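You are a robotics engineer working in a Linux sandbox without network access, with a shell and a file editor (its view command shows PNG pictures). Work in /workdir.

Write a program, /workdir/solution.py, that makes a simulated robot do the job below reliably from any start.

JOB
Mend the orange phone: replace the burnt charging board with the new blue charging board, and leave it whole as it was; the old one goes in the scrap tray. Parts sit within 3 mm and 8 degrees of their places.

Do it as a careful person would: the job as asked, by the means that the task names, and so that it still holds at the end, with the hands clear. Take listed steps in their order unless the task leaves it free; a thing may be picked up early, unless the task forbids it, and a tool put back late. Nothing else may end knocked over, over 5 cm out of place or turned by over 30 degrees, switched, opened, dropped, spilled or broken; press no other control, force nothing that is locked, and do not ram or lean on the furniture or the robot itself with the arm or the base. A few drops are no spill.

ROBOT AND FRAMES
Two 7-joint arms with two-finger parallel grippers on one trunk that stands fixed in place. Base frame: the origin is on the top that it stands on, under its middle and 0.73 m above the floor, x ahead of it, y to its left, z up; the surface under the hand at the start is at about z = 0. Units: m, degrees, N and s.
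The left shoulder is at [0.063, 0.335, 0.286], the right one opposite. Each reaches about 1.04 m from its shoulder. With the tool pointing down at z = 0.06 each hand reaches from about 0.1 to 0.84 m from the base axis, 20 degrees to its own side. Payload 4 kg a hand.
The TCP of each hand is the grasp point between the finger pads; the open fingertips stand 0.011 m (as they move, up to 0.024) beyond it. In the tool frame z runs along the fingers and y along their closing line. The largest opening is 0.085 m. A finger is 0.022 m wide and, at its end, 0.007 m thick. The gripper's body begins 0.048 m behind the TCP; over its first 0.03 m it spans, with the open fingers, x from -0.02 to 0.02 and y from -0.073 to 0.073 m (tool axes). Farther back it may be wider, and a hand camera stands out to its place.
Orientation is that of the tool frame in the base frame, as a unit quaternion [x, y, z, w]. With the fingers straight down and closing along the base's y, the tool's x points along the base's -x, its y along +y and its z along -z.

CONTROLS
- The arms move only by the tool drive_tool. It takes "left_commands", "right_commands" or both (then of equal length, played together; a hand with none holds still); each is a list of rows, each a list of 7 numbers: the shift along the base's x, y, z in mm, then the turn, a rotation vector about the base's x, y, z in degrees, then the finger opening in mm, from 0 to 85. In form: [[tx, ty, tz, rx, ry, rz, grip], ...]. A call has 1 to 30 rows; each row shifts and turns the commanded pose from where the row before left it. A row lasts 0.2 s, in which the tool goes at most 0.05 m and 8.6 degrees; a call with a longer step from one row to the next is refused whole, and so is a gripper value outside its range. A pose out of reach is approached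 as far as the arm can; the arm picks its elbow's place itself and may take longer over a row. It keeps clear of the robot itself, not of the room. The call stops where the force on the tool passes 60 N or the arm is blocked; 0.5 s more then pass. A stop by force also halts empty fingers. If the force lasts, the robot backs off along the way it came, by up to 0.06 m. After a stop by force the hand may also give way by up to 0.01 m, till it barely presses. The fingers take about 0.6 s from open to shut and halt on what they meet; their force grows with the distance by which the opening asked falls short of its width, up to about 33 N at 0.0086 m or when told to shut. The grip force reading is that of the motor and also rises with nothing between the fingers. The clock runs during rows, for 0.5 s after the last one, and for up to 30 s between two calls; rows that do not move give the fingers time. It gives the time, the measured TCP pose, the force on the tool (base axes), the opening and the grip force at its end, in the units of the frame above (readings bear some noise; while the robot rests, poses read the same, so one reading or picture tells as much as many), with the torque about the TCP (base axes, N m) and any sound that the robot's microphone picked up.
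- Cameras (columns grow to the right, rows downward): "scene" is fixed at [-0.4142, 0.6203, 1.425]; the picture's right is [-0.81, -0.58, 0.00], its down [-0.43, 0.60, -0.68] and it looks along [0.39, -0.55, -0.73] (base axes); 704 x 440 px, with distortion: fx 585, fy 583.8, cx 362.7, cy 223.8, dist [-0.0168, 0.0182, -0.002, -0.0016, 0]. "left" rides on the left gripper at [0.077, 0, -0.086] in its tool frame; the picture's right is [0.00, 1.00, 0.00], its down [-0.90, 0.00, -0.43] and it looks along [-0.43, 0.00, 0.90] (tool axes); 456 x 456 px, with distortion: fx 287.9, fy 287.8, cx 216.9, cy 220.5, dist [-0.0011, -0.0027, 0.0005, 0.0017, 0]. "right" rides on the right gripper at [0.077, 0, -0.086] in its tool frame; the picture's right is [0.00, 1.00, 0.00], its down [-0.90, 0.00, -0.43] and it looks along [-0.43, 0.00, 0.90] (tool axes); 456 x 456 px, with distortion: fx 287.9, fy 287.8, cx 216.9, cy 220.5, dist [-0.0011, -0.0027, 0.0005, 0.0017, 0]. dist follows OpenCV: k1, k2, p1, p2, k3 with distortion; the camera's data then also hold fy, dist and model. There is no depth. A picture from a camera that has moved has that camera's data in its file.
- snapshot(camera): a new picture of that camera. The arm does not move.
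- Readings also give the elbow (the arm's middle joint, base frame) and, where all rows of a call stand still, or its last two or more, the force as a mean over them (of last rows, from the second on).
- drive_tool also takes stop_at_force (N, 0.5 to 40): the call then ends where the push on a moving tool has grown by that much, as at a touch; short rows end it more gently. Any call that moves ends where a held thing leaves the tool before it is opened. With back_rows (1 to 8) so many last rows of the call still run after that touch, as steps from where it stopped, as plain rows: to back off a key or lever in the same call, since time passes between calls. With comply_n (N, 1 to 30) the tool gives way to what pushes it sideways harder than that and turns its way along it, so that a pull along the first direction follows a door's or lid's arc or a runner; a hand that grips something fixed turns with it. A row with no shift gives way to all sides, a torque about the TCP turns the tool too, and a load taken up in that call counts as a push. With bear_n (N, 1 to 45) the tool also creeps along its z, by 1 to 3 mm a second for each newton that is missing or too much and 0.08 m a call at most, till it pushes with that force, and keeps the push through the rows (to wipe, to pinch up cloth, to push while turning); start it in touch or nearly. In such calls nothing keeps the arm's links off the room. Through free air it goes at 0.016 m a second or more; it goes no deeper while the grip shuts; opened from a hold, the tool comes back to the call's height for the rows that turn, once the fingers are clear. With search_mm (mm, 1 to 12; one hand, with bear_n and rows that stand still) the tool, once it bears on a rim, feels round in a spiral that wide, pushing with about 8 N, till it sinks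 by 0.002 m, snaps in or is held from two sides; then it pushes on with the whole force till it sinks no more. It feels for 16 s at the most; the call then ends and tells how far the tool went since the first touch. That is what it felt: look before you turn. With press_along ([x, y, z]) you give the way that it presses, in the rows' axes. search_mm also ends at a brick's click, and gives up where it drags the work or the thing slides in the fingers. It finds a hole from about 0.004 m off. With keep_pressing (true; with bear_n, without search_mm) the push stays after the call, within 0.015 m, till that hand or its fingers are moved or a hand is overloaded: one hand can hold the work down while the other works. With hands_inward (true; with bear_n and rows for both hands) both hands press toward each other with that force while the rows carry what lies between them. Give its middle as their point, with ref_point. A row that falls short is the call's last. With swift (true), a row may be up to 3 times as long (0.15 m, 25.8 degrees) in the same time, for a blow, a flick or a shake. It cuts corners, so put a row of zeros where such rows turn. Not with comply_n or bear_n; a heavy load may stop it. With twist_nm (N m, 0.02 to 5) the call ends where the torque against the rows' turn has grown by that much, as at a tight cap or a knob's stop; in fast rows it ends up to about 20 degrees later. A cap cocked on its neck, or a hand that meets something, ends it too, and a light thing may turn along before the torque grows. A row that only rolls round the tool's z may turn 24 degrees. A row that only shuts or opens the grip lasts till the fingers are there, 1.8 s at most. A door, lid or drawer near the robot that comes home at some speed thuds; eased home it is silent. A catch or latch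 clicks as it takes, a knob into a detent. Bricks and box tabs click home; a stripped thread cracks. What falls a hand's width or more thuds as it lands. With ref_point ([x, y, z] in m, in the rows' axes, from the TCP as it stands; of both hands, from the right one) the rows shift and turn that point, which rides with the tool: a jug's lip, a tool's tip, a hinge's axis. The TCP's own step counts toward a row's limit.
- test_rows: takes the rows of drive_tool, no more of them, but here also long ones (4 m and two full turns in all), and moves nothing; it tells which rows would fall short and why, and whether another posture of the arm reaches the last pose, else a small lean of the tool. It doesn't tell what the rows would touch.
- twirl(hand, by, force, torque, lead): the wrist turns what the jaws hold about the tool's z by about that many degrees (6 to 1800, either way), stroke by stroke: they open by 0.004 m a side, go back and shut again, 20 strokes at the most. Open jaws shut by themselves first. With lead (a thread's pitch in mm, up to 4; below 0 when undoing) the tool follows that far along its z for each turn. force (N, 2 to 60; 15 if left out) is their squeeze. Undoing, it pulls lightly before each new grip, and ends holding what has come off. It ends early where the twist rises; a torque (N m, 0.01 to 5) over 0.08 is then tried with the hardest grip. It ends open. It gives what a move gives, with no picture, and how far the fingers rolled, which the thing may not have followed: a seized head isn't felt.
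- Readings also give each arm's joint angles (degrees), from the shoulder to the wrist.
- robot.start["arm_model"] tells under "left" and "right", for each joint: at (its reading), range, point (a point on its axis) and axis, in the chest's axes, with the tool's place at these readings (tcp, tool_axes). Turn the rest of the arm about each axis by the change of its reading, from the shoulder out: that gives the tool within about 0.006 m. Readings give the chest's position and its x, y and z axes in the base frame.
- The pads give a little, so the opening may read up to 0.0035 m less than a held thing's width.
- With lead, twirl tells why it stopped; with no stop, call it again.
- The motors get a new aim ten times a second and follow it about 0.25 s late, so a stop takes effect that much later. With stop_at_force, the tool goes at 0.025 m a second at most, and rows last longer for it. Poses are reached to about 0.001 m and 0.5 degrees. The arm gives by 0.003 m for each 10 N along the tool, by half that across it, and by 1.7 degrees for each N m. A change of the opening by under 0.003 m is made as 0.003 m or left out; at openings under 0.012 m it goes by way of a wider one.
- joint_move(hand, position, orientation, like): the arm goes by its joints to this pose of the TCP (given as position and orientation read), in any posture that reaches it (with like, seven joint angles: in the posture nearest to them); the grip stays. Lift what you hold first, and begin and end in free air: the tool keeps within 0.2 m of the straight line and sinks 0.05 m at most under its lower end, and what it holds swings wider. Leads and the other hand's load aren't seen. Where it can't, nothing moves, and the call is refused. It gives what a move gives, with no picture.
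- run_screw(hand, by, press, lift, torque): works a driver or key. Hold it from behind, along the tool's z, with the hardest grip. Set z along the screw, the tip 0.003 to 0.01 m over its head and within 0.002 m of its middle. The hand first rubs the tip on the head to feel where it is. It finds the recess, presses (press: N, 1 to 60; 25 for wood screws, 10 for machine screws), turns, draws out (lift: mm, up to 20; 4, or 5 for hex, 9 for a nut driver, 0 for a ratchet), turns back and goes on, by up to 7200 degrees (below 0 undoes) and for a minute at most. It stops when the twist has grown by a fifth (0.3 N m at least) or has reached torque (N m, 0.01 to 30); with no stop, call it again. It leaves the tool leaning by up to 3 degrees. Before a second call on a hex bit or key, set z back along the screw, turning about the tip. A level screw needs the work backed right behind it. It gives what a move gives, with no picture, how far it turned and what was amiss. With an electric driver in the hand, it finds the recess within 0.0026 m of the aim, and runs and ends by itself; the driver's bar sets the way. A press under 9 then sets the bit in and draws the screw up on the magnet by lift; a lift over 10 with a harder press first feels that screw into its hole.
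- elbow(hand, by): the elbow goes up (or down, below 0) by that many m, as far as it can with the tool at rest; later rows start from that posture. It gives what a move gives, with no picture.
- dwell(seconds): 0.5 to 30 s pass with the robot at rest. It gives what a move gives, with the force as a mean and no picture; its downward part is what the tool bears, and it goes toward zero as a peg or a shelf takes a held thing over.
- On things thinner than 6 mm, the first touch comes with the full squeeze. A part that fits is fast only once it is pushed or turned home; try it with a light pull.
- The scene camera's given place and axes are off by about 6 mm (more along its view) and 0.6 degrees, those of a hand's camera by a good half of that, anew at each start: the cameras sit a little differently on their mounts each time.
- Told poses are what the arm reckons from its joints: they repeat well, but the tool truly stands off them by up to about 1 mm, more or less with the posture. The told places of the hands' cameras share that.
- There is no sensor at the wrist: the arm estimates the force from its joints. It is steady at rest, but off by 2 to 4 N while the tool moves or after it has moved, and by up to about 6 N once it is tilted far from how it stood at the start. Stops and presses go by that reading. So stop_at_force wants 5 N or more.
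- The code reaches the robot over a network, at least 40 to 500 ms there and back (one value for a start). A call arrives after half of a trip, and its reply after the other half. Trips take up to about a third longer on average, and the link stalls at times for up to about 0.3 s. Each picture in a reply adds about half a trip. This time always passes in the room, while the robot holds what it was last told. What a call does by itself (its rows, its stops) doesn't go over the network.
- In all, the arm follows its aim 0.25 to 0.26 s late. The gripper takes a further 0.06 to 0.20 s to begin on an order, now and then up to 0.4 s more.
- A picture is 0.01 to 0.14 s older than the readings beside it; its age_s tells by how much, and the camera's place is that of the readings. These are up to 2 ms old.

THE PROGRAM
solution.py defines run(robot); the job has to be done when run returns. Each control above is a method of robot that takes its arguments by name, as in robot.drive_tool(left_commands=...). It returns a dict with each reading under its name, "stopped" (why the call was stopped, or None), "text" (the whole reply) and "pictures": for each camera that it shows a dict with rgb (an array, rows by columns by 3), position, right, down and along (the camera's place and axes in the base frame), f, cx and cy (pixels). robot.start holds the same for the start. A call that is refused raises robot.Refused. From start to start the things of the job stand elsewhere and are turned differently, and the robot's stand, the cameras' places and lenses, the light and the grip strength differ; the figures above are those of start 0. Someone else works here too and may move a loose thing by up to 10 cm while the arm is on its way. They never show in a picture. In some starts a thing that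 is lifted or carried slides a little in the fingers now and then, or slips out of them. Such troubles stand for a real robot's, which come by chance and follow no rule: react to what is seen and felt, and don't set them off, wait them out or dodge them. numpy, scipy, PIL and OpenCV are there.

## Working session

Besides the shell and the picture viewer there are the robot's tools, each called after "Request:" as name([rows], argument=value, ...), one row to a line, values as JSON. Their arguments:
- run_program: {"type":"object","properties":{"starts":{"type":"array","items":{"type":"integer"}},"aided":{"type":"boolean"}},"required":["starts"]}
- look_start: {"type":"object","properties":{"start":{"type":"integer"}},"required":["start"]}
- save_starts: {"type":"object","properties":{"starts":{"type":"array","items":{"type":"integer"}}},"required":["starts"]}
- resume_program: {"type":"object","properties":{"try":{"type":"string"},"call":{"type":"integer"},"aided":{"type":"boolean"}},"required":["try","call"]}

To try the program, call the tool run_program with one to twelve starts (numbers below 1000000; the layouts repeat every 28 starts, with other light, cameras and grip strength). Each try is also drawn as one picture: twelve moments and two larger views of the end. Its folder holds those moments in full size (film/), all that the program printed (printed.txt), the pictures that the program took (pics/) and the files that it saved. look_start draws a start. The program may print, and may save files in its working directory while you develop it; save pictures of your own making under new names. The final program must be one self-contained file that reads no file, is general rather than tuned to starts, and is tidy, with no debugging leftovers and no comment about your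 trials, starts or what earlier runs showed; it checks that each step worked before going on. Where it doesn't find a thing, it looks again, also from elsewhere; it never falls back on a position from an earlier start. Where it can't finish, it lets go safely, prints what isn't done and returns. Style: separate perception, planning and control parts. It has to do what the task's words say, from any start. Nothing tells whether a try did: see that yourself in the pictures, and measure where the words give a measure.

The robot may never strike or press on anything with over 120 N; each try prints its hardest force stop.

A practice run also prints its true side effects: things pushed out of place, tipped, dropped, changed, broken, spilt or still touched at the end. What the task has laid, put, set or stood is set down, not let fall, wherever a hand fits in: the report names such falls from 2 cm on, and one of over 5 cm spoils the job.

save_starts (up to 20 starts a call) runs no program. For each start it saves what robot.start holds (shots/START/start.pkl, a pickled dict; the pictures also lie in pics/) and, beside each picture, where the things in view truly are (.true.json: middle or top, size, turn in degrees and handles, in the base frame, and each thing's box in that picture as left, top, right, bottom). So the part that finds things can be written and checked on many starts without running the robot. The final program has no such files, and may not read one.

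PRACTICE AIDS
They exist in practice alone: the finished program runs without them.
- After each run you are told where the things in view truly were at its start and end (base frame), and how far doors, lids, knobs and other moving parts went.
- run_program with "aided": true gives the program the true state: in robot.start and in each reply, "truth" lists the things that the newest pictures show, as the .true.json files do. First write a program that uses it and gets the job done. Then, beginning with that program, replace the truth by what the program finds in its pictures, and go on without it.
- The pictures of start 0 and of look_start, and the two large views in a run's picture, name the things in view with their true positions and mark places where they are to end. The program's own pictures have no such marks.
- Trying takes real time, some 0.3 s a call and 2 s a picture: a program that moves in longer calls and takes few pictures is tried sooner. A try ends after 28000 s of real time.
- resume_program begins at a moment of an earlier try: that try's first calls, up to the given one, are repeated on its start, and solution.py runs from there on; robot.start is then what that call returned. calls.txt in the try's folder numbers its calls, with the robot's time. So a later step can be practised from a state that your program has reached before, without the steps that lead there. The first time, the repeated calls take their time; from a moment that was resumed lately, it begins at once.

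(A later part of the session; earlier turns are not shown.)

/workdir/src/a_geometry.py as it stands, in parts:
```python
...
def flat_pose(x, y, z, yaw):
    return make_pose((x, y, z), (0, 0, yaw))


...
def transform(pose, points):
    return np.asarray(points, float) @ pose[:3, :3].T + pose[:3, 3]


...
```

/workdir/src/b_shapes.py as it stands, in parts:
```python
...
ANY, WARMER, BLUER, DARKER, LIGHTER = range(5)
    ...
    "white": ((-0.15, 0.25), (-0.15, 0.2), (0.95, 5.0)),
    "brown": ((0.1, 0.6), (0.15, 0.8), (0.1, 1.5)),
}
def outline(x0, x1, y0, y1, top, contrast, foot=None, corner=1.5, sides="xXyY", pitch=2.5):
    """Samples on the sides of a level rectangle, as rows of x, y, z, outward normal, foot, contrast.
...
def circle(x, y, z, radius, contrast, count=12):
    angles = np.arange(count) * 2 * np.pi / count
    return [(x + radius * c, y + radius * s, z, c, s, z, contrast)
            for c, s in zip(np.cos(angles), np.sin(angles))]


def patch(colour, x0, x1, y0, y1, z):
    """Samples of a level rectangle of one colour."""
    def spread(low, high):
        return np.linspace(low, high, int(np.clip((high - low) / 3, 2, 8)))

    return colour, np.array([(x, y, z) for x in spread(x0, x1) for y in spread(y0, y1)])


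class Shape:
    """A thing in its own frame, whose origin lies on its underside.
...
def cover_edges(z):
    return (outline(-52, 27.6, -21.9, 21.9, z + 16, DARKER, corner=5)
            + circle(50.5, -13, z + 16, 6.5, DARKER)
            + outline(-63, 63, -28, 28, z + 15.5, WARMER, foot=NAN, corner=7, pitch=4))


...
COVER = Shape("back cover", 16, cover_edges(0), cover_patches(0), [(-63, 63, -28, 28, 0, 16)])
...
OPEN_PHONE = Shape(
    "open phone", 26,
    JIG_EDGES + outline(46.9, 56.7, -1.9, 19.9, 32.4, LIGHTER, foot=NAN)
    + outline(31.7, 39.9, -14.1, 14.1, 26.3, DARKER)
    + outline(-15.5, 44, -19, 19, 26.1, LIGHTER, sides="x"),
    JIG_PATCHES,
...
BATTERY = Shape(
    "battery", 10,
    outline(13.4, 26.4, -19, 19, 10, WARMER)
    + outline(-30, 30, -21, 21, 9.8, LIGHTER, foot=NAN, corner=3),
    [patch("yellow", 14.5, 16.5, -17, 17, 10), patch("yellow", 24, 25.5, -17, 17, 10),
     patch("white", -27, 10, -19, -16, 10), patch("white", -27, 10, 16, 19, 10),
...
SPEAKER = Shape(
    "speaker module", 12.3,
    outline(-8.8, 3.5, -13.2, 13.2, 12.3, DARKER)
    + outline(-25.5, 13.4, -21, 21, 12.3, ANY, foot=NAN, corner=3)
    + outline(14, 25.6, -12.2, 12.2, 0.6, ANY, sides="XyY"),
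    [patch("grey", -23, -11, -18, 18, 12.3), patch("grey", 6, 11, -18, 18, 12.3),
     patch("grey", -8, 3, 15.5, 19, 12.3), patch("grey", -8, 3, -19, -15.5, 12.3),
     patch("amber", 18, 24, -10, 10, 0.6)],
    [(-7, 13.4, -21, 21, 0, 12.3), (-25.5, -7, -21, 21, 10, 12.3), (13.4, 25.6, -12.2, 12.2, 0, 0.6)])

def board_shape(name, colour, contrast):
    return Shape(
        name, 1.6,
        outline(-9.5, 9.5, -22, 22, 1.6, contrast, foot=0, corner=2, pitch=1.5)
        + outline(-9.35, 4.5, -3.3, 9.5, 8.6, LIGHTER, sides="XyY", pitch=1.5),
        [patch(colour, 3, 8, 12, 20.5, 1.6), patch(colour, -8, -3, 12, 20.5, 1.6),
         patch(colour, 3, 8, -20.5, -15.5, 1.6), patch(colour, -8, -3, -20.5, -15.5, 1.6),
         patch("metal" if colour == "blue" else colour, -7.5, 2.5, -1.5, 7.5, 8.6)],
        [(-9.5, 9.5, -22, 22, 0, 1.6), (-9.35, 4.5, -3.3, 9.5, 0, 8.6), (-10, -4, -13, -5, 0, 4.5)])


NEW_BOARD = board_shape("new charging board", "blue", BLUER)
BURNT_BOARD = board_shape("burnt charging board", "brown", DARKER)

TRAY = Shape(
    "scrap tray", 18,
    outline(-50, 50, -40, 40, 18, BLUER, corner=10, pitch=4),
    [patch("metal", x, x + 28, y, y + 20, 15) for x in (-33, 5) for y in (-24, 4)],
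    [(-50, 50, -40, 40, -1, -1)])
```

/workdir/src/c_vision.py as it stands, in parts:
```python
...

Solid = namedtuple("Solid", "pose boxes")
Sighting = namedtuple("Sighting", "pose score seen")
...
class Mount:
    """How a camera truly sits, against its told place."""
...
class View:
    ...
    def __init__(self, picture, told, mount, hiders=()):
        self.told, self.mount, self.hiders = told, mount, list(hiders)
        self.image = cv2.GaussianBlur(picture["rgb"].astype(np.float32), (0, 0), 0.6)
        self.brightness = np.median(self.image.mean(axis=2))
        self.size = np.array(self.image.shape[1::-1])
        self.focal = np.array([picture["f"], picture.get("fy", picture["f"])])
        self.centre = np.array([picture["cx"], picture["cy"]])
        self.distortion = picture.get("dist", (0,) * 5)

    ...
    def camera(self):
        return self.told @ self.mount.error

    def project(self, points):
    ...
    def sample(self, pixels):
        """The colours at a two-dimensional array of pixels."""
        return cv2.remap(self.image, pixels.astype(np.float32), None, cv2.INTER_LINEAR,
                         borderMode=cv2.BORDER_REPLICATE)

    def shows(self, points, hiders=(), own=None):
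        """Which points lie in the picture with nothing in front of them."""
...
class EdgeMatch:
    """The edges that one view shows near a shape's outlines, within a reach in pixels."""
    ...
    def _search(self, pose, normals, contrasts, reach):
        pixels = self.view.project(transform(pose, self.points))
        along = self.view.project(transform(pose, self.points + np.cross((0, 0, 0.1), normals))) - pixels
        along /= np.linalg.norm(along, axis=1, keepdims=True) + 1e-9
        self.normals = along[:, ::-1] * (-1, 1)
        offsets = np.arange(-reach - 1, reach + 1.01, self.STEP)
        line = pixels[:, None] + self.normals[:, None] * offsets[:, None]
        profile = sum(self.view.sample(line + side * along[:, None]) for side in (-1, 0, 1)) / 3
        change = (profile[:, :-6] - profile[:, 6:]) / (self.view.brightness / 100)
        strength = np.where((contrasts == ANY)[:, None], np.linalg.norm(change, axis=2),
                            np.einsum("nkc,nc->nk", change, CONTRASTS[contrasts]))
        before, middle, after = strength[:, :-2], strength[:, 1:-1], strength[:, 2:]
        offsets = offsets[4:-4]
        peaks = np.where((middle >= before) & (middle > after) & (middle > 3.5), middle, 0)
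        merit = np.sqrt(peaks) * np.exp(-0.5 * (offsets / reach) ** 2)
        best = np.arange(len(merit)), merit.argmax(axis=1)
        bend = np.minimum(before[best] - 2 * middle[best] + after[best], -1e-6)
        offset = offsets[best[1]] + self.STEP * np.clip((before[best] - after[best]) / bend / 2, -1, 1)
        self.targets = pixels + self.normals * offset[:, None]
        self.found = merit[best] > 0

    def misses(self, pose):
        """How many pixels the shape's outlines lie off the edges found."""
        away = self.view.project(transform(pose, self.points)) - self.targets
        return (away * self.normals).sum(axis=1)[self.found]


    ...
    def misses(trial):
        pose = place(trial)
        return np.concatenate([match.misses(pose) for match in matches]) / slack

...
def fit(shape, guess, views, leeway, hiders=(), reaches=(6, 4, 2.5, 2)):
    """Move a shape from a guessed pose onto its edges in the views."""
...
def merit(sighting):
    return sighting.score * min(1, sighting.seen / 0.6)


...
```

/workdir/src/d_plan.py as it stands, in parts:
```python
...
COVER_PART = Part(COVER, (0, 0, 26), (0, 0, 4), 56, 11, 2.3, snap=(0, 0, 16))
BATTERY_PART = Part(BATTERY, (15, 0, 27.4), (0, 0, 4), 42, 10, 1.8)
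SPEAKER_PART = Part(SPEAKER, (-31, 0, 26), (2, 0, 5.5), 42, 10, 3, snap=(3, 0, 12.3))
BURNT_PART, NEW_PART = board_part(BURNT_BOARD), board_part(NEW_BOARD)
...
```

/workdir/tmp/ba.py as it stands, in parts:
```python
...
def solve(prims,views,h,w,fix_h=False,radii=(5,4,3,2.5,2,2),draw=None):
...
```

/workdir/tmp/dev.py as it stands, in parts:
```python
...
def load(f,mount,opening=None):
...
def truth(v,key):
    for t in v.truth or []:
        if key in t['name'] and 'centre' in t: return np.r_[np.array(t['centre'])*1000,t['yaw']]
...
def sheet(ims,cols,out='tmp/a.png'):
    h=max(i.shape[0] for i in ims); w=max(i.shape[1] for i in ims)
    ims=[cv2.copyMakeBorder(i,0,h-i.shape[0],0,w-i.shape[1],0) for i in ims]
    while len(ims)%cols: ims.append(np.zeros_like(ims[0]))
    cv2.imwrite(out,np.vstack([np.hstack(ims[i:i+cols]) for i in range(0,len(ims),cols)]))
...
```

View /workdir/tmp/a.png

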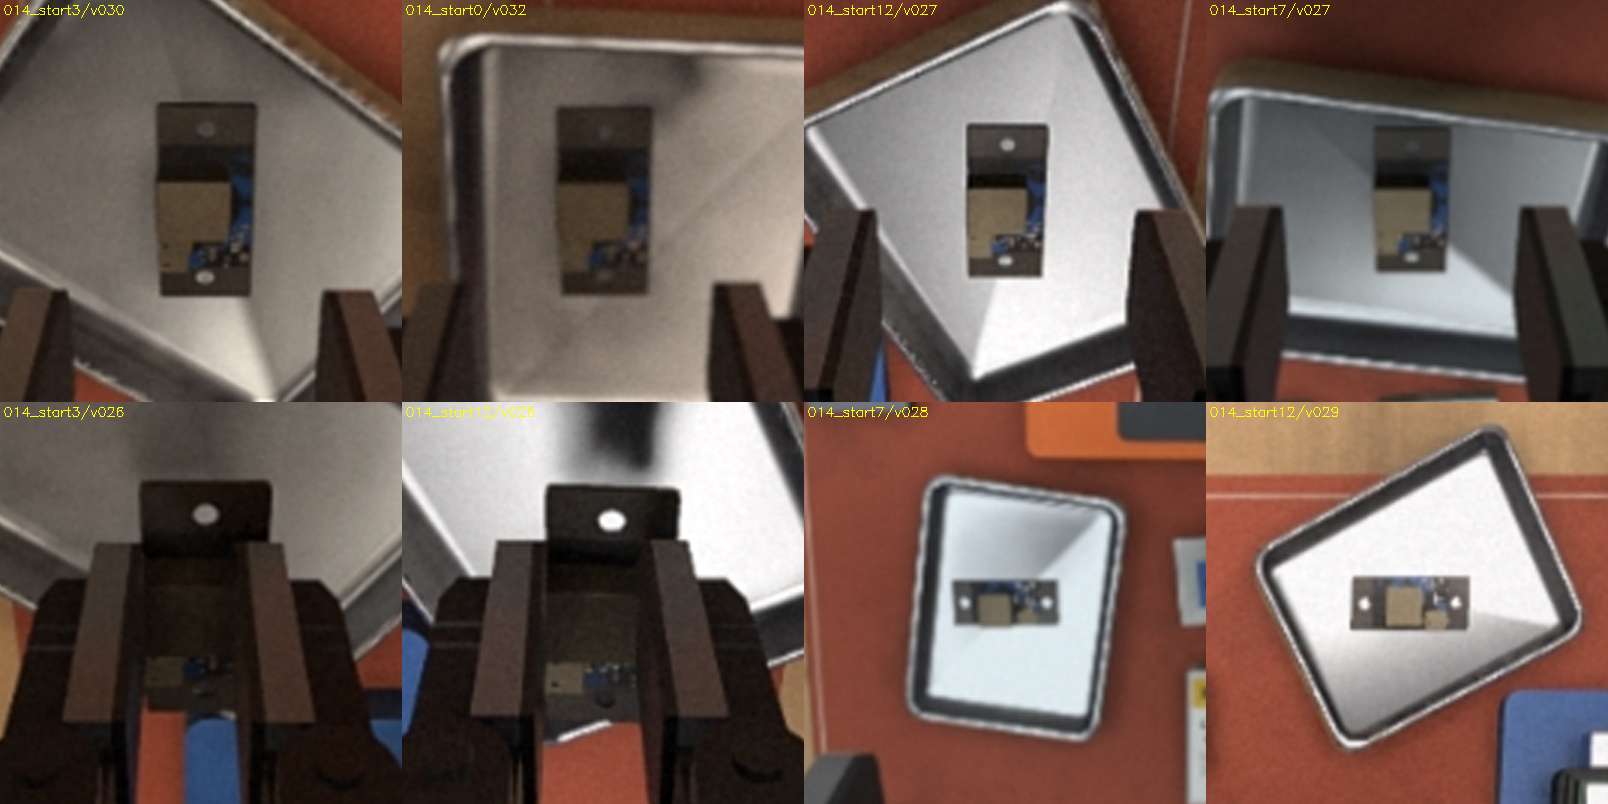

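```bash
cd /workdir && cat > tmp/data.py <<'E'
exec(open('tmp/dev.py').read())
KEY={'cover':(COVER,8),'battery':(BATTERY,5),'speaker':(SPEAKER,6.15),'new blue':(NEW_BOARD,4.3),'burnt':(BURNT_BOARD,4.3),'tray':(TRAY,9)}
PART={'cover':COVER_PART,'battery':BATTERY_PART,'speaker':SPEAKER_PART,'new blue':NEW_PART,'burnt':BURNT_PART}
def run_views(d,lo=0,hi=999):
    fs=sorted(glob.glob(d+'/v*.pkl')); last=pickle.load(open(fs[-1],'rb')); m=Mount(); m.error=last['mount']
    for f in fs[lo:hi]:
        v=load(f,m); v.phone=last['phone']; yield v
def true_pose(v,key):
    """true pose (rounded), z snapped to the run's levels; None if tilted or in the air"""
    for t in v.truth or []:
        if key in t['name'] and 'centre' in t:
            c=np.array(t['centre'])*1000; z=c[2]-KEY[key][1]
            yaw=t['yaw']+(0 if key=='tray' else 90)
            if t.get('tilt',0)>1: return None
            lv=[l for l in (0,3.7,14,26,27.4) if abs(l-z)<0.9]
            if not lv: return None
            l=27.4 if key=='battery' and z>20 else 26 if z>20 else lv[0]
            return flat_pose(c[0],c[1],l+v.phone[2,3],yaw)
def true_hiders(v,key):
    H=[Solid(v.phone,OPEN_PHONE.boxes)]
    for k in KEY:
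        if k!=key and k!='tray':
            P=true_pose(v,k)
            if P is not None: H.append(Solid(P,KEY[k][0].boxes))
    for name,P in v.d['places'].items():
        for k,(s,_) in KEY.items():
            if s.name==name and k!=key and k!='tray' and name!=v.d['held'] and truth(v,k) is None: H.append(Solid(P,s.boxes))
    for k,(s,_) in KEY.items():
        if s.name==v.d['held'] and k!=key: H.append(Solid(v.tool@v.d['hold'],s.boxes))
    return H
E
cat > tmp/ba2.py <<'E'
exec(open('tmp/data.py').read())
import scipy.sparse as sp, scipy.sparse.linalg as spl
dirs=sys.argv[2:] 
for key in sys.argv[1].split(','):
    shape=KEY[key][0]; E=shape.edges
    gid=[]; names={}
    for e in E:
        k=('circle',) if abs(e[3]*e[4])>1e-6 or (key=='cover' and abs(e[0]-50.5)<7 and abs(e[1]+13)<7) else (round(e[0] if abs(e[3])>.5 else e[1],2),'xX'[int(e[3]>0)] if abs(e[3])>.5 else 'yY'[int(e[4]>0)],e[2])
        gid.append(names.setdefault(k,len(names)))
    gid=np.array(gid); G=len(names)
    rows=[]; nv=0; placements={}; strengths=[[] for _ in range(G)]
    for d in dirs:
        for v in run_views(d):
            P=true_pose(v,key)
            if P is None or v.d['held']==shape.name: continue
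            dist=np.linalg.norm(v.camera[:3,3]-P[:3,3])
            if dist>260 and key!='tray': continue
            H=true_hiders(v,key); s=fit(shape,P,[v],(2,2,.05,.05,.05,1),H,reaches=(4,2.5,2))
            m=EdgeMatch(v,shape,s.pose,2,H)
            if s.seen<0.5 or m.found.sum()<20: continue
            pid=placements.setdefault((d,tuple(P[:3,3].round(0))),len(placements))
            r=m.misses(s.pose); idx=m.index[m.found]; pts=m.points[m.found]; nrm=m.normals[m.found]
            def J(dl): return ((v.project(transform(s.pose,pts+dl*0.01))-v.project(transform(s.pose,pts)))*nrm).sum(1)/0.01
            n3=np.pad(E[idx,3:5],((0,0),(0,1)))
            rows.append((nv,gid[idx],r,J(n3),J(np.array([0,0,1.])),J(np.array([1.,0,0])),J(np.array([0,1.,0])),J(np.cross((0,0,0.02),pts)),pts[:,2]!=E[idx,2])); nv+=1
    # unknowns: per group offset,height,foot ; per view x,y,yaw
    N=3*G+3*nv; A=[];b=[]
    for iv,g,r,jn,jz,jx,jy,jr,foot in rows:
        a=np.zeros((len(r),N)); k=np.arange(len(r)); a[k,3*g]=jn; a[k,3*g+1+foot]=jz; a[:,3*G+3*iv]=jx; a[:,3*G+3*iv+1]=jy; a[:,3*G+3*iv+2]=jr
        A.append(a); b.append(r)
    A=np.vstack(A); b=np.concatenate(b); x=np.zeros(N); pri=np.r_[np.tile([4,3,3],G),np.full(3*nv,.01)]
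    for it in range(8):
        w=1/(1+((b+A@x)/0.4)**2); x=-np.linalg.solve((A.T*w)@A+np.diag(pri),(A.T*w)@b)
    res=b+A@x; g=np.concatenate([r[1] for r in rows]); ft=np.concatenate([r[8] for r in rows])
    print(key,'views',nv,'placements',len(placements),'mad before',np.median(abs(b)).round(3),'after',np.median(abs(res)).round(3))
    for k,i in names.items(): print('  ',*[float(q) if not isinstance(q,str) else q for q in k],'out/top/foot',x[3*i:3*i+3],'n',(g==i).sum(),'foot',(ft&(g==i)).sum(),'mad',np.median(abs(res[g==i])).round(2) if (g==i).any() else None)
E
python tmp/ba2.py "new blue,burnt,speaker,battery,cover,tray" runs/013_start* runs/014_start*
```

```text
new blue views 119 placements 12 mad before 0.251 after 0.167
   -9.5 x 1.6 out/top/foot [-0.03  0.03  0.36] n 1776 foot 517 mad 0.3
   9.5 X 1.6 out/top/foot [ 0.09 -0.38  1.04] n 3265 foot 1154 mad 0.14
   -22.0 y 1.6 out/top/foot [-0.07  0.12  0.55] n 1251 foot 411 mad 0.17
   22.0 Y 1.6 out/top/foot [-0.02 -0.17  0.89] n 912 foot 485 mad 0.14
   4.5 X 8.6 out/top/foot [-0.1  -0.63 -0.  ] n 845 foot 0 mad 0.11
   -3.3 y 8.6 out/top/foot [ 0.08 -0.51 -0.  ] n 994 foot 0 mad 0.25
   9.5 Y 8.6 out/top/foot [-0.01 -0.81 -0.  ] n 973 foot 0 mad 0.15
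burnt views 29 placements 4 mad before 0.172 after 0.111
   -9.5 x 1.6 out/top/foot [-0.09 -0.01 -0.  ] n 387 foot 0 mad 0.16
   9.5 X 1.6 out/top/foot [-0.06  0.01  0.11] n 778 foot 604 mad 0.1
   -22.0 y 1.6 out/top/foot [-0.21  0.15 -0.  ] n 338 foot 0 mad 0.07
   22.0 Y 1.6 out/top/foot [-0.08 -0.02 -0.07] n 261 foot 93 mad 0.1
   4.5 X 8.6 out/top/foot [-0.03 -0.15 -0.  ] n 223 foot 0 mad 0.12
   -3.3 y 8.6 out/top/foot [ 0.11 -0.06 -0.  ] n 222 foot 0 mad 0.18
   9.5 Y 8.6 out/top/foot [-0.03 -0.05 -0.  ] n 185 foot 0 mad 0.15
speaker views 61 placements 14 mad before 0.162 after 0.115
   -8.8 x 12.3 out/top/foot [-0.    0.06 -0.  ] n 588 foot 0 mad 0.12
   3.5 X 12.3 out/top/foot [ 0.13  0.   -0.  ] n 538 foot 0 mad 0.12
   -13.2 y 12.3 out/top/foot [-0.02  0.04 -0.  ] n 217 foot 0 mad 0.13
   13.2 Y 12.3 out/top/foot [ 0.01  0.05 -0.  ] n 225 foot 0 mad 0.14
   -25.5 x 12.3 out/top/foot [-0.09 -0.08 -0.  ] n 815 foot 0 mad 0.12
   13.4 X 12.3 out/top/foot [-0.06 -0.13 -0.  ] n 123 foot 0 mad 0.1
   -21.0 y 12.3 out/top/foot [ 0.02 -0.37 -0.  ] n 716 foot 0 mad 0.09
   21.0 Y 12.3 out/top/foot [-0.04 -0.03 -0.  ] n 570 foot 0 mad 0.08
   25.6 X 0.6 out/top/foot [-0.17  0.46 -0.  ] n 398 foot 0 mad 0.28
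   -12.2 y 0.6 out/top/foot [-0.24  0.49 -0.  ] n 168 foot 0 mad 0.11
   12.2 Y 0.6 out/top/foot [-0.21  0.24 -0.  ] n 166 foot 0 mad 0.19
battery views 70 placements 12 mad before 0.168 after 0.089
   13.4 x 10.0 out/top/foot [-0.32 -0.05 -0.  ] n 1013 foot 0 mad 0.08
   26.4 X 10.0 out/top/foot [ 0.07 -0.   -0.  ] n 908 foot 0 mad 0.08
   -19.0 y 10.0 out/top/foot [-0.12  0.13 -0.  ] n 342 foot 0 mad 0.15
   19.0 Y 10.0 out/top/foot [-0.18  0.49 -0.  ] n 277 foot 0 mad 0.17
   -30.0 x 9.8 out/top/foot [-0.04  0.31 -0.  ] n 586 foot 0 mad 0.14
   30.0 X 9.8 out/top/foot [-0.46 -0.17 -0.  ] n 416 foot 0 mad 0.07
   -21.0 y 9.8 out/top/foot [-0.04  0.08 -0.  ] n 1260 foot 0 mad 0.08
   21.0 Y 9.8 out/top/foot [ 0.03 -0.07 -0.  ] n 470 foot 0 mad 0.09
cover views 82 placements 12 mad before 0.116 after 0.098
   -52.0 x 16.0 out/top/foot [ 0.31  0.03 -0.  ] n 1122 foot 0 mad 0.11
   27.6 X 16.0 out/top/foot [-0.2   0.25 -0.  ] n 1313 foot 0 mad 0.08
   -21.9 y 16.0 out/top/foot [-0.02  0.25 -0.  ] n 2399 foot 0 mad 0.09
   21.9 Y 16.0 out/top/foot [-0.1   0.37 -0.  ] n 2386 foot 0 mad 0.1
   circle out/top/foot [-0.04  0.19 -0.  ] n 847 foot 0 mad 0.12
   -63.0 x 15.5 out/top/foot [ 0.35  0.09 -0.  ] n 873 foot 0 mad 0.13
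   63.0 X 15.5 out/top/foot [-0.55  0.24 -0.  ] n 387 foot 0 mad 0.13
   -28.0 y 15.5 out/top/foot [-0.    0.15 -0.  ] n 1864 foot 0 mad 0.09
   28.0 Y 15.5 out/top/foot [-0.06  0.18 -0.  ] n 1329 foot 0 mad 0.09
tray views 137 placements 6 mad before 0.187 after 0.172
   -50.0 x 18.0 out/top/foot [ 0.25 -1.67 -0.  ] n 2131 foot 0 mad 0.13
   50.0 X 18.0 out/top/foot [ 0.18 -2.01 -0.  ] n 2279 foot 0 mad 0.22
   -40.0 y 18.0 out/top/foot [ 0.39 -2.47 -0.  ] n 3012 foot 0 mad 0.17
   40.0 Y 18.0 out/top/foot [ 0.26 -2.59 -0.  ] n 2832 foot 0 mad 0.17
```

```bash
cd /workdir && sed -i 's/            dist=np.linalg.norm/            if os.environ.get("LV") and abs(P[2,3]-float(os.environ["LV"]))>2: continue\n            dist=np.linalg.norm/' tmp/ba2.py && for l in 0 14 26; do LV=$l python tmp/ba2.py "new blue" runs/013_start* runs/014_start*; done; python - <<'E'
import json,glob
d=json.load(open(sorted(glob.glob('shots/0/**/*scene*.true.json',recursive=True))[0]))
for t in (d if isinstance(d,list) else d.get('things',d)):
    if any(k in t['name'] for k in('block','board','scrap')): print(t)
E
```

```text
new blue views 8 placements 4 mad before 0.19 after 0.112
   -9.5 x 1.6 out/top/foot [ 0.04  0.   -0.  ] n 175 foot 0 mad 0.26
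   9.5 X 1.6 out/top/foot [ 0.14  0.   -0.  ] n 232 foot 0 mad 0.09
   -22.0 y 1.6 out/top/foot [-0.02  0.09 -0.  ] n 96 foot 0 mad 0.1
   22.0 Y 1.6 out/top/foot [-0.26 -0.    0.2 ] n 96 foot 96 mad 0.1
   4.5 X 8.6 out/top/foot [-0.11 -0.01 -0.  ] n 64 foot 0 mad 0.08
   -3.3 y 8.6 out/top/foot [-0.01 -0.03 -0.  ] n 72 foot 0 mad 0.16
   9.5 Y 8.6 out/top/foot [ 0.23 -0.32 -0.  ] n 72 foot 0 mad 0.1
new blue views 83 placements 6 mad before 0.233 after 0.135
   -9.5 x 1.6 out/top/foot [-0.16  0.29 -0.07] n 1206 foot 517 mad 0.21
   9.5 X 1.6 out/top/foot [ 0.01 -0.46  0.88] n 2233 foot 1154 mad 0.11
   -22.0 y 1.6 out/top/foot [-0.05 -0.17  0.68] n 901 foot 411 mad 0.12
   22.0 Y 1.6 out/top/foot [-0.   -0.16  0.91] n 816 foot 389 mad 0.15
   4.5 X 8.6 out/top/foot [-0.12 -0.66 -0.  ] n 557 foot 0 mad 0.11
   -3.3 y 8.6 out/top/foot [ 0.03 -0.57 -0.  ] n 674 foot 0 mad 0.2
   9.5 Y 8.6 out/top/foot [-0.02 -0.71 -0.  ] n 649 foot 0 mad 0.13
new blue views 28 placements 2 mad before 0.355 after 0.166
   -9.5 x 1.6 out/top/foot [ 0.17 -0.01 -0.  ] n 395 foot 0 mad 0.17
   9.5 X 1.6 out/top/foot [ 0.27 -0.08 -0.  ] n 800 foot 0 mad 0.18
   -22.0 y 1.6 out/top/foot [ 0.24  0.38 -0.  ] n 254 foot 0 mad 0.2
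   22.0 Y 1.6 out/top/foot [-0. -0. -0.] n 0 foot 0 mad None
   4.5 X 8.6 out/top/foot [-0.1 -0.  -0. ] n 224 foot 0 mad 0.09
   -3.3 y 8.6 out/top/foot [-0.1   0.03 -0.  ] n 248 foot 0 mad 0.31
   9.5 Y 8.6 out/top/foot [ 0.12 -0.47 -0.  ] n 252 foot 0 mad 0.13
{'name': 'new blue charging board', 'centre': [0.195, -0.141, 0.018], 'size': [0.044, 0.019, 0.009], 'yaw': -105.0, 'tilt': 0, 'foot_top_z': [0.014, 0.023], 'box': [330, 300, 345, 313]}
{'name': 'scrap', 'top': [0.091, -0.177, 0.004], 'size': [0.094, 0.074], 'yaw': -93.0}
{'name': 'wooden cell block', 'centre': [0.22, -0.54, 0.008], 'size': [0.132, 0.088, 0.016], 'yaw': -90.0, 'tilt': 0, 'foot_top_z': [0.0, 0.016], 'box': [383, 203, 412, 237]}
```

```bash
cd /workdir && python - <<'E'
def sub(f,a,b):
    s=open(f).read(); assert s.count(a)==1,(f,a); open(f,'w').write(s.replace(a,b))
f='src/c_vision.py'
sub(f,'''        self.image = cv2.GaussianBlur(picture["rgb"].astype(np.float32), (0, 0), 0.6)
        self.brightness = np.median(self.image.mean(axis=2))
        self.size = np.array(self.image.shape[1::-1])''','''        self.light = cv2.GaussianBlur(picture["rgb"].astype(np.float32) ** GAMMA, (0, 0), 0.6)
        self.brightness = np.median(picture["rgb"].mean(axis=2))
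        self.size = np.array(self.light.shape[1::-1])''')
sub(f,'''        return cv2.remap(self.image, pixels.astype(np.float32), None, cv2.INTER_LINEAR,
                         borderMode=cv2.BORDER_REPLICATE)''','''        return cv2.remap(self.light, pixels.astype(np.float32), None, cv2.INTER_LINEAR,
                         borderMode=cv2.BORDER_REPLICATE) ** (1 / GAMMA)''')
sub(f,'''        change = (profile[:, :-6] - profile[:, 6:]) / (self.view.brightness / 100)
''','''        light, level = profile ** GAMMA, profile.mean(axis=1, keepdims=True) + 5
        change = (light[:, :-6] - light[:, 6:]) / (GAMMA * level ** (GAMMA - 1) * self.view.brightness / 100)
''')
sub(f,'''Solid = namedtuple''','''GAMMA = float(os.environ.get("GAMMA", 2.2))
Solid = namedtuple''')
f='src/b_shapes.py'
sub(f,'''        outline(-9.5, 9.5, -22, 22, 1.6, contrast, foot=0, corner=2, pitch=1.5)
''','''        outline(-9.5, 9.5, -22, 22, 1.6, contrast, foot=foot, corner=2, sides="XyY", pitch=1.5)
        + outline(-9.5, 9.5, 10, 22, 1.6, contrast, foot=foot, sides="x", pitch=1.5)
        + outline(-9.5, 9.5, -22, -14, 1.6, contrast, foot=foot, sides="x", pitch=1.5)
''')
sub(f,'def board_shape(name, colour, contrast):','def board_shape(name, colour, contrast, foot):')
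sub(f,'"blue", BLUER)','"blue", BLUER, 1)')
sub(f,'"brown", DARKER)','"brown", DARKER, 0)')
E
for g in 1 2.2; do echo GAMMA $g; for l in 0 14 26; do GAMMA=$g LV=$l python tmp/ba2.py "new blue" runs/014_start* | cut -c1-90; done; done
```

```text
GAMMA 1
new blue views 8 placements 4 mad before 0.156 after 0.098
   9.5 X 1.6 out/top/foot [ 0.12  0.   -0.  ] n 232 foot 0 mad 0.09
   -22.0 y 1.6 out/top/foot [ 0.04  0.19 -0.  ] n 96 foot 0 mad 0.13
   22.0 Y 1.6 out/top/foot [-0.03 -0.   -0.03] n 96 foot 96 mad 0.08
   -9.5 x 1.6 out/top/foot [ 0.01  0.   -0.  ] n 104 foot 0 mad 0.09
   4.5 X 8.6 out/top/foot [-0.12 -0.01 -0.  ] n 64 foot 0 mad 0.09
   -3.3 y 8.6 out/top/foot [ 0.07  0.06 -0.  ] n 72 foot 0 mad 0.15
   9.5 Y 8.6 out/top/foot [ 0.14 -0.25 -0.  ] n 72 foot 0 mad 0.1
new blue views 52 placements 4 mad before 0.184 after 0.126
   9.5 X 1.6 out/top/foot [-0.03  0.03  0.25] n 1387 foot 887 mad 0.12
   -22.0 y 1.6 out/top/foot [-0.13  0.27  0.03] n 608 foot 312 mad 0.12
   22.0 Y 1.6 out/top/foot [-0.08  0.25 -0.09] n 506 foot 208 mad 0.12
   -9.5 x 1.6 out/top/foot [-0.16  0.56 -0.62] n 582 foot 130 mad 0.13
   4.5 X 8.6 out/top/foot [-0.12 -0.27 -0.  ] n 397 foot 0 mad 0.13
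   -3.3 y 8.6 out/top/foot [ 0.03 -0.25 -0.  ] n 460 foot 0 mad 0.16
   9.5 Y 8.6 out/top/foot [-0.01 -0.36 -0.  ] n 413 foot 0 mad 0.14
new blue views 28 placements 2 mad before 0.362 after 0.163
   9.5 X 1.6 out/top/foot [ 0.27 -0.07 -0.  ] n 800 foot 0 mad 0.19
   -22.0 y 1.6 out/top/foot [ 0.24  0.38 -0.  ] n 255 foot 0 mad 0.2
   22.0 Y 1.6 out/top/foot [-0. -0. -0.] n 0 foot 0 mad None
   -9.5 x 1.6 out/top/foot [ 0.19 -0.01 -0.  ] n 316 foot 0 mad 0.14
   4.5 X 8.6 out/top/foot [-0.09 -0.   -0.  ] n 224 foot 0 mad 0.08
   -3.3 y 8.6 out/top/foot [-0.1   0.03 -0.  ] n 248 foot 0 mad 0.3
   9.5 Y 8.6 out/top/foot [ 0.11 -0.48 -0.  ] n 252 foot 0 mad 0.12
GAMMA 2.2
new blue views 8 placements 4 mad before 0.167 after 0.109
   9.5 X 1.6 out/top/foot [ 0.12  0.02 -0.  ] n 232 foot 0 mad 0.09
   -22.0 y 1.6 out/top/foot [ 0.11  0.2  -0.  ] n 96 foot 0 mad 0.13
   22.0 Y 1.6 out/top/foot [ 0.01 -0.    0.18] n 96 foot 96 mad 0.13
   -9.5 x 1.6 out/top/foot [-0.14 -0.01 -0.  ] n 104 foot 0 mad 0.12
   4.5 X 8.6 out/top/foot [-0.26 -0.01 -0.  ] n 64 foot 0 mad 0.05
   -3.3 y 8.6 out/top/foot [-0.1  -0.11 -0.  ] n 71 foot 0 mad 0.11
   9.5 Y 8.6 out/top/foot [ 0.   -0.24 -0.  ] n 72 foot 0 mad 0.16
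new blue views 52 placements 4 mad before 0.277 after 0.141
   9.5 X 1.6 out/top/foot [ 0.28 -0.4   0.68] n 1386 foot 887 mad 0.15
   -22.0 y 1.6 out/top/foot [ 0.18 -0.16  0.84] n 608 foot 312 mad 0.15
   22.0 Y 1.6 out/top/foot [ 0.27 -0.38  0.77] n 505 foot 207 mad 0.13
   -9.5 x 1.6 out/top/foot [ 0.09  0.23 -0.06] n 590 foot 128 mad 0.13
   4.5 X 8.6 out/top/foot [-0.19 -0.56 -0.  ] n 399 foot 0 mad 0.12
   -3.3 y 8.6 out/top/foot [-0.07 -0.44 -0.  ] n 460 foot 0 mad 0.14
   9.5 Y 8.6 out/top/foot [-0.15 -0.61 -0.  ] n 411 foot 0 mad 0.15
new blue views 28 placements 2 mad before 0.234 after 0.15
   9.5 X 1.6 out/top/foot [-0.05  0.02 -0.  ] n 803 foot 0 mad 0.16
   -22.0 y 1.6 out/top/foot [-0.04  0.08 -0.  ] n 271 foot 0 mad 0.2
   22.0 Y 1.6 out/top/foot [-0. -0. -0.] n 0 foot 0 mad None
   -9.5 x 1.6 out/top/foot [-0.29 -0.01 -0.  ] n 315 foot 0 mad 0.12
   4.5 X 8.6 out/top/foot [-0.23 -0.02 -0.  ] n 224 foot 0 mad 0.09
   -3.3 y 8.6 out/top/foot [-0.11  0.07 -0.  ] n 249 foot 0 mad 0.22
   9.5 Y 8.6 out/top/foot [-0.15 -0.25 -0.  ] n 252 foot 0 mad 0.15
```

```bash
cd /workdir && sed -i 's/^GAMMA = .*/GAMMA = 1.5                 # pixel values to this power blur evenly across an edge/' src/c_vision.py && python tmp/ba2.py "new blue,burnt,speaker,battery,cover,tray" runs/013_start* runs/014_start* | cut -c1-90
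```

```text
new blue views 121 placements 12 mad before 0.18 after 0.125
   9.5 X 1.6 out/top/foot [ 0.12 -0.3   0.42] n 3308 foot 1190 mad 0.12
   -22.0 y 1.6 out/top/foot [ 0.05 -0.01  0.39] n 1296 foot 443 mad 0.12
   22.0 Y 1.6 out/top/foot [ 0.12 -0.13  0.43] n 910 foot 484 mad 0.12
   -9.5 x 1.6 out/top/foot [-0.05  0.43 -0.33] n 1385 foot 322 mad 0.12
   4.5 X 8.6 out/top/foot [-0.16 -0.49 -0.  ] n 863 foot 0 mad 0.09
   -3.3 y 8.6 out/top/foot [ 0.   -0.31 -0.  ] n 1019 foot 0 mad 0.2
   9.5 Y 8.6 out/top/foot [-0.08 -0.6  -0.  ] n 981 foot 0 mad 0.14
burnt views 40 placements 4 mad before 0.117 after 0.09
   9.5 X 1.6 out/top/foot [ 0.02 -0.04  0.08] n 972 foot 798 mad 0.09
   -22.0 y 1.6 out/top/foot [-0.13  0.13 -0.  ] n 470 foot 0 mad 0.06
   22.0 Y 1.6 out/top/foot [-0.04 -0.04 -0.12] n 260 foot 92 mad 0.1
   -9.5 x 1.6 out/top/foot [-0.08  0.07 -0.  ] n 368 foot 0 mad 0.08
   4.5 X 8.6 out/top/foot [-0.1  -0.12 -0.  ] n 272 foot 0 mad 0.1
   -3.3 y 8.6 out/top/foot [ 0.03 -0.02 -0.  ] n 319 foot 0 mad 0.15
   9.5 Y 8.6 out/top/foot [-0.06  0.02 -0.  ] n 185 foot 0 mad 0.13
speaker views 61 placements 14 mad before 0.192 after 0.109
   -8.8 x 12.3 out/top/foot [ 0.    0.01 -0.  ] n 594 foot 0 mad 0.12
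   3.5 X 12.3 out/top/foot [ 0.15 -0.07 -0.  ] n 538 foot 0 mad 0.11
   -13.2 y 12.3 out/top/foot [-0.    0.03 -0.  ] n 217 foot 0 mad 0.12
   13.2 Y 12.3 out/top/foot [ 0.03  0.06 -0.  ] n 225 foot 0 mad 0.13
   -25.5 x 12.3 out/top/foot [-0.13 -0.11 -0.  ] n 816 foot 0 mad 0.12
   13.4 X 12.3 out/top/foot [-0.09 -0.12 -0.  ] n 123 foot 0 mad 0.08
   -21.0 y 12.3 out/top/foot [-0.04 -0.35 -0.  ] n 716 foot 0 mad 0.08
   21.0 Y 12.3 out/top/foot [-0.09 -0.05 -0.  ] n 570 foot 0 mad 0.07
   25.6 X 0.6 out/top/foot [-0.21  0.51 -0.  ] n 398 foot 0 mad 0.23
   -12.2 y 0.6 out/top/foot [-0.25  0.49 -0.  ] n 168 foot 0 mad 0.13
   12.2 Y 0.6 out/top/foot [-0.23  0.24 -0.  ] n 166 foot 0 mad 0.2
battery views 71 placements 12 mad before 0.141 after 0.083
   13.4 x 10.0 out/top/foot [-0.15 -0.01 -0.  ] n 1023 foot 0 mad 0.07
   26.4 X 10.0 out/top/foot [ 0.24  0.01 -0.  ] n 918 foot 0 mad 0.07
   -19.0 y 10.0 out/top/foot [-0.    0.11 -0.  ] n 342 foot 0 mad 0.13
   19.0 Y 10.0 out/top/foot [-0.06  0.45 -0.  ] n 282 foot 0 mad 0.17
   -30.0 x 9.8 out/top/foot [-0.07  0.18 -0.  ] n 597 foot 0 mad 0.13
   30.0 X 9.8 out/top/foot [-0.49 -0.13 -0.  ] n 418 foot 0 mad 0.07
   -21.0 y 9.8 out/top/foot [-0.11  0.05 -0.  ] n 1260 foot 0 mad 0.08
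   21.0 Y 9.8 out/top/foot [-0.06 -0.03 -0.  ] n 480 foot 0 mad 0.09
cover views 82 placements 12 mad before 0.132 after 0.091
   -52.0 x 16.0 out/top/foot [ 0.39  0.01 -0.  ] n 1122 foot 0 mad 0.11
   27.6 X 16.0 out/top/foot [-0.15  0.22 -0.  ] n 1314 foot 0 mad 0.08
   -21.9 y 16.0 out/top/foot [ 0.02  0.31 -0.  ] n 2399 foot 0 mad 0.08
   21.9 Y 16.0 out/top/foot [-0.05  0.4  -0.  ] n 2386 foot 0 mad 0.09
   circle out/top/foot [-0.    0.21 -0.  ] n 846 foot 0 mad 0.1
   -63.0 x 15.5 out/top/foot [ 0.37 -0.02 -0.  ] n 873 foot 0 mad 0.14
   63.0 X 15.5 out/top/foot [-0.5   0.09 -0.  ] n 387 foot 0 mad 0.14
   -28.0 y 15.5 out/top/foot [-0.09  0.18 -0.  ] n 1864 foot 0 mad 0.08
   28.0 Y 15.5 out/top/foot [-0.12  0.18 -0.  ] n 1329 foot 0 mad 0.08
tray views 136 placements 6 mad before 0.235 after 0.11
   -50.0 x 18.0 out/top/foot [-0.22 -0.85 -0.  ] n 2110 foot 0 mad 0.09
   50.0 X 18.0 out/top/foot [-0.27 -0.86 -0.  ] n 2079 foot 0 mad 0.13
   -40.0 y 18.0 out/top/foot [-0.11 -1.41 -0.  ] n 2657 foot 0 mad 0.11
   40.0 Y 18.0 out/top/foot [-0.17 -1.22 -0.  ] n 2732 foot 0 mad 0.12
```

```bash
cd /workdir && python - <<'E'
def sub(f,a,b):
    s=open(f).read(); assert s.count(a)==1,(f,a); open(f,'w').write(s.replace(a,b))
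f='src/b_shapes.py'
sub(f,'outline(-52, 27.6, -21.9, 21.9, z + 16, DARKER','outline(-52, 27.9, -21.9, 21.9, z + 16.2, DARKER')
sub(f,'circle(50.5, -13, z + 16, 6.5','circle(50.9, -13, z + 16.2, 6.5')
sub(f,'outline(-63, 63, -28, 28, z + 15.5','outline(-62.9, 62.9, -27.9, 27.9, z + 15.6')
sub(f,'outline(13.4, 26.4, -19, 19, 10, WARMER)','outline(13.8, 26.8, -19, 19, 10.1, WARMER)')
sub(f,'outline(-30, 30, -21, 21, 9.8,','outline(-29.7, 29.7, -20.9, 20.9, 9.8,')
sub(f,'patch("yellow", 14.5, 16.5, -17, 17, 10), patch("yellow", 24, 25.5, -17, 17, 10)','patch("yellow", 15, 16.5, -17, 17, 10), patch("yellow", 24.3, 25.7, -17, 17, 10)')
sub(f,'outline(-8.8, 3.5,','outline(-8.8, 3.6,')
sub(f,'outline(-25.5, 13.4, -21, 21, 12.3, ANY','outline(-25.4, 13.3, -20.9, 20.9, 12.2, ANY')
sub(f,'outline(14, 25.6, -12.2, 12.2, 0.6, ANY','outline(14, 25.4, -12, 12, 1, ANY')
sub(f,'patch("amber", 18, 24, -10, 10, 0.6)','patch("amber", 18, 24, -10, 10, 1)')
sub(f,'outline(-50, 50, -40, 40, 18, BLUER','outline(-49.8, 49.8, -39.8, 39.8, 17, BLUER')
s=open(f).read(); a=s.index('def board_shape'); b=s.index('TRAY = Shape')
s=s[:a]+'''def board_shape(name, contrast, foot, plate, socket):
    """A charging board with these colours of its plate and its socket."""
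    edge = dict(top=1.6, contrast=contrast, foot=foot, pitch=1.5)
    return Shape(
        name, 1.6,
        outline(-9.5, 9.5, -22, 22, corner=2, sides="XyY", **edge)
        + outline(-9.5, 9.5, 10, 22, sides="x", **edge) + outline(-9.5, 9.5, -22, -14, sides="x", **edge)
        + outline(-9.35, 4.35, -3.3, 9.45, 8.3, LIGHTER, sides="XyY", pitch=1.5),
        [patch(plate, 3, 8, 14, 20.5, 1.6), patch(plate, -8, -3, 14, 20.5, 1.6),
         patch(plate, 3, 8, -20.5, -15.5, 1.6), patch(plate, -8, -3, -20.5, -15.5, 1.6),
         patch(socket, -7.5, 2.5, -1.5, 7.5, 8.3), patch("blue", 6.5, 8, 1, 8, 1.6)],
        [(-9.5, 9.5, -22, 22, 0, 1.6), (-9.35, 4.5, -3.3, 9.5, 0, 8.3), (-10, -4, -13, -5, 0, 4.5)])


NEW_BOARD = board_shape("new charging board", BLUER, 1.2, "blue", "metal")
BURNT_BOARD = board_shape("burnt charging board", DARKER, 0, "charred", "tan")

'''+s[b:]
s=s.replace('''    "brown": ((0.1, 0.6), (0.15, 0.8), (0.1, 1.5)),''','''    "charred": ((-0.1, 0.35), (-0.1, 0.35), (0.1, 1.0)),
    "tan": ((-0.05, 0.3), (0.1, 0.6), (0.1, 1.5)),''')
open(f,'w').write(s)
f='src/c_vision.py'
sub(f,'''        self.found = merit[best] > 0''','''        self.found, self.strength = merit[best] > 0, peaks[best]''')
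E
cat > tmp/stat.py <<'E'
exec(open('tmp/data.py').read())
dirs=sys.argv[2:]
for key in sys.argv[1].split(','):
    shape=KEY[key][0]; E=shape.edges; C=[[] for _ in shape.patches]; S={}
    for d in dirs:
        for v in run_views(d):
            P=true_pose(v,key); held=v.d['held']==shape.name
            if held: P=v.tool@v.d['hold']
            if P is None or (key=='burnt' and not held and P[2,3]>20): continue
            H=true_hiders(v,key); s=fit(shape,P,[v],(2,2,.5,.3,.3,1),H,reaches=(4,2.5,2))
            if s.seen<0.35: continue
            m=EdgeMatch(v,shape,s.pose,2,H)
            for z in set(map(tuple,E[:,[2,6]])):
                k=(E[m.index][:,[2,6]]==z).all(1)
                if k.sum()>4: S.setdefault(z,[]).append(np.median(m.strength[k]))
            for i,(colour,pts) in enumerate(shape.patches):
                pts=transform(s.pose,pts); pts=pts[v.shows(pts,H,Solid(s.pose,shape.boxes))]
                if len(pts)>1:
                    rgb=v.sample(v.project(pts)[None])[0]; lg=np.log(rgb+6)
                    C[i].append((np.median(lg[:,0]-lg[:,1]),np.median(lg[:,1]-lg[:,2]),np.median(rgb.mean(1))/v.brightness))
    print(key)
    for z,a in S.items(): print('   edge z,contrast',np.array(z),'strength 1/5/50%',np.percentile(a,[1,5,50]).round(0))
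    for col in dict.fromkeys(c for c,_ in shape.patches):
        a=np.array(sum([c for c,(cc,_) in zip(C,shape.patches) if cc==col],[]))
        if len(a): print('   ',col,len(a),*[np.percentile(a[:,j],[1,10,90,99]) for j in range(3)])
E
python tmp/stat.py "new blue,burnt,speaker,battery,cover,tray" runs/013_start* runs/014_start*
```

```text
new blue
   edge z,contrast [8.3 4. ] strength 1/5/50% [  7.  11. 124.]
   edge z,contrast [1.6 2. ] strength 1/5/50% [10. 11. 24.]
    blue 1079 [-0.55 -0.43 -0.08  0.44] [-0.51 -0.48 -0.19  0.02] [0.43 0.74 1.31 1.55]
    metal 229 [-0.05 -0.03  0.08  0.11] [-0.03 -0.01  0.09  0.1 ] [0.84 1.22 2.83 3.32]
burnt
   edge z,contrast [8.3 4. ] strength 1/5/50% [ 0.  3. 57.]
   edge z,contrast [1.6 3. ] strength 1/5/50% [ 39.  46. 113.]
    charred 250 [-0.04 -0.03  0.18  0.3 ] [-0.02 -0.01  0.18  0.31] [0.19 0.41 1.12 1.35]
    tan 75 [0.06 0.07 0.2  0.22] [0.13 0.17 0.3  0.31] [0.22 0.31 1.34 1.45]
    blue 59 [-0.11 -0.09  0.06  0.08] [-0.21 -0.17  0.02  0.04] [0.36 0.48 0.92 1.08]
speaker
   edge z,contrast [12.2  0. ] strength 1/5/50% [26. 28. 39.]
   edge z,contrast [12.3  3. ] strength 1/5/50% [16. 18. 31.]
   edge z,contrast [1. 0.] strength 1/5/50% [24. 28. 44.]
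    grey 514 [-0.07 -0.06  0.06  0.1 ] [-0.07 -0.06  0.05  0.05] [0.43 0.81 1.34 1.38]
    amber 110 [0.3  0.34 0.5  0.56] [0.3  0.34 0.7  1.06] [0.67 0.81 1.43 1.48]
battery
   edge z,contrast [10.1  1. ] strength 1/5/50% [28. 30. 36.]
   edge z,contrast [9.8 4. ] strength 1/5/50% [ 85.  91. 115.]
    yellow 297 [0.12 0.18 0.3  0.33] [0.49 0.58 1.27 1.37] [0.93 1.19 1.93 2.03]
    white 438 [-0.03 -0.01  0.09  0.1 ] [0.01 0.01 0.12 0.12] [1.04 1.66 2.63 2.8 ]
cover
   edge z,contrast [15.6  1. ] strength 1/5/50% [19. 19. 23.]
   edge z,contrast [16.2  3. ] strength 1/5/50% [48. 49. 59.]
    dark 176 [-0.05 -0.04  0.08  0.1 ] [-0.05 -0.03  0.07  0.08] [0.43 0.49 0.74 0.95]
    orange 684 [0.58 0.64 0.77 0.81] [0.46 0.51 0.74 0.83] [0.86 1.03 1.46 1.69]
tray
   edge z,contrast [17.  2.] strength 1/5/50% [ 9. 10. 16.]
    metal 667 [-0.05 -0.04  0.08  0.17] [-0.03 -0.02  0.08  0.23] [0.85 1.18 2.64 3.53]
```

```bash
cd /workdir && cat > tmp/t9.py <<'E'
exec(open('tmp/data.py').read())
ims=[]
for key,fs in (('burnt',['014_start3/v030','014_start0/v032','014_start12/v027','014_start7/v027']),('new blue',['014_start3/v033','014_start0/v035','014_start3/v036'])):
  for f in fs:
    m=Mount(); v=load(f'runs/{f}.pkl',m); m.error=v.d['mount']; v.phone=v.d['phone']
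    s=fit(KEY[key][0],true_pose(v,key),[v],(3,3,.3,.3,.3,2)); 
    X,Y=np.meshgrid(np.arange(-12,12,1/9),np.arange(25,-25,-1/9))
    im=v.sample(v.project(transform(s.pose,np.stack([X,Y,0*X+1.6],-1))))
    im=np.clip(im*(1.8 if key=='burnt' else 1.2),0,255).astype(np.uint8)[...,::-1].copy()
    for y in range(-20,21,10): cv2.putText(im,str(y),(0,int((25-y)*9)+4),0,0.35,(0,255,255))
    for x in range(-10,11,5): cv2.putText(im,str(x),(int((12+x)*9)-5,12),0,0.35,(0,255,255))
    ims.append(im)
sheet(ims,7)
E
python tmp/t9.py
```

```text
(no output)
```

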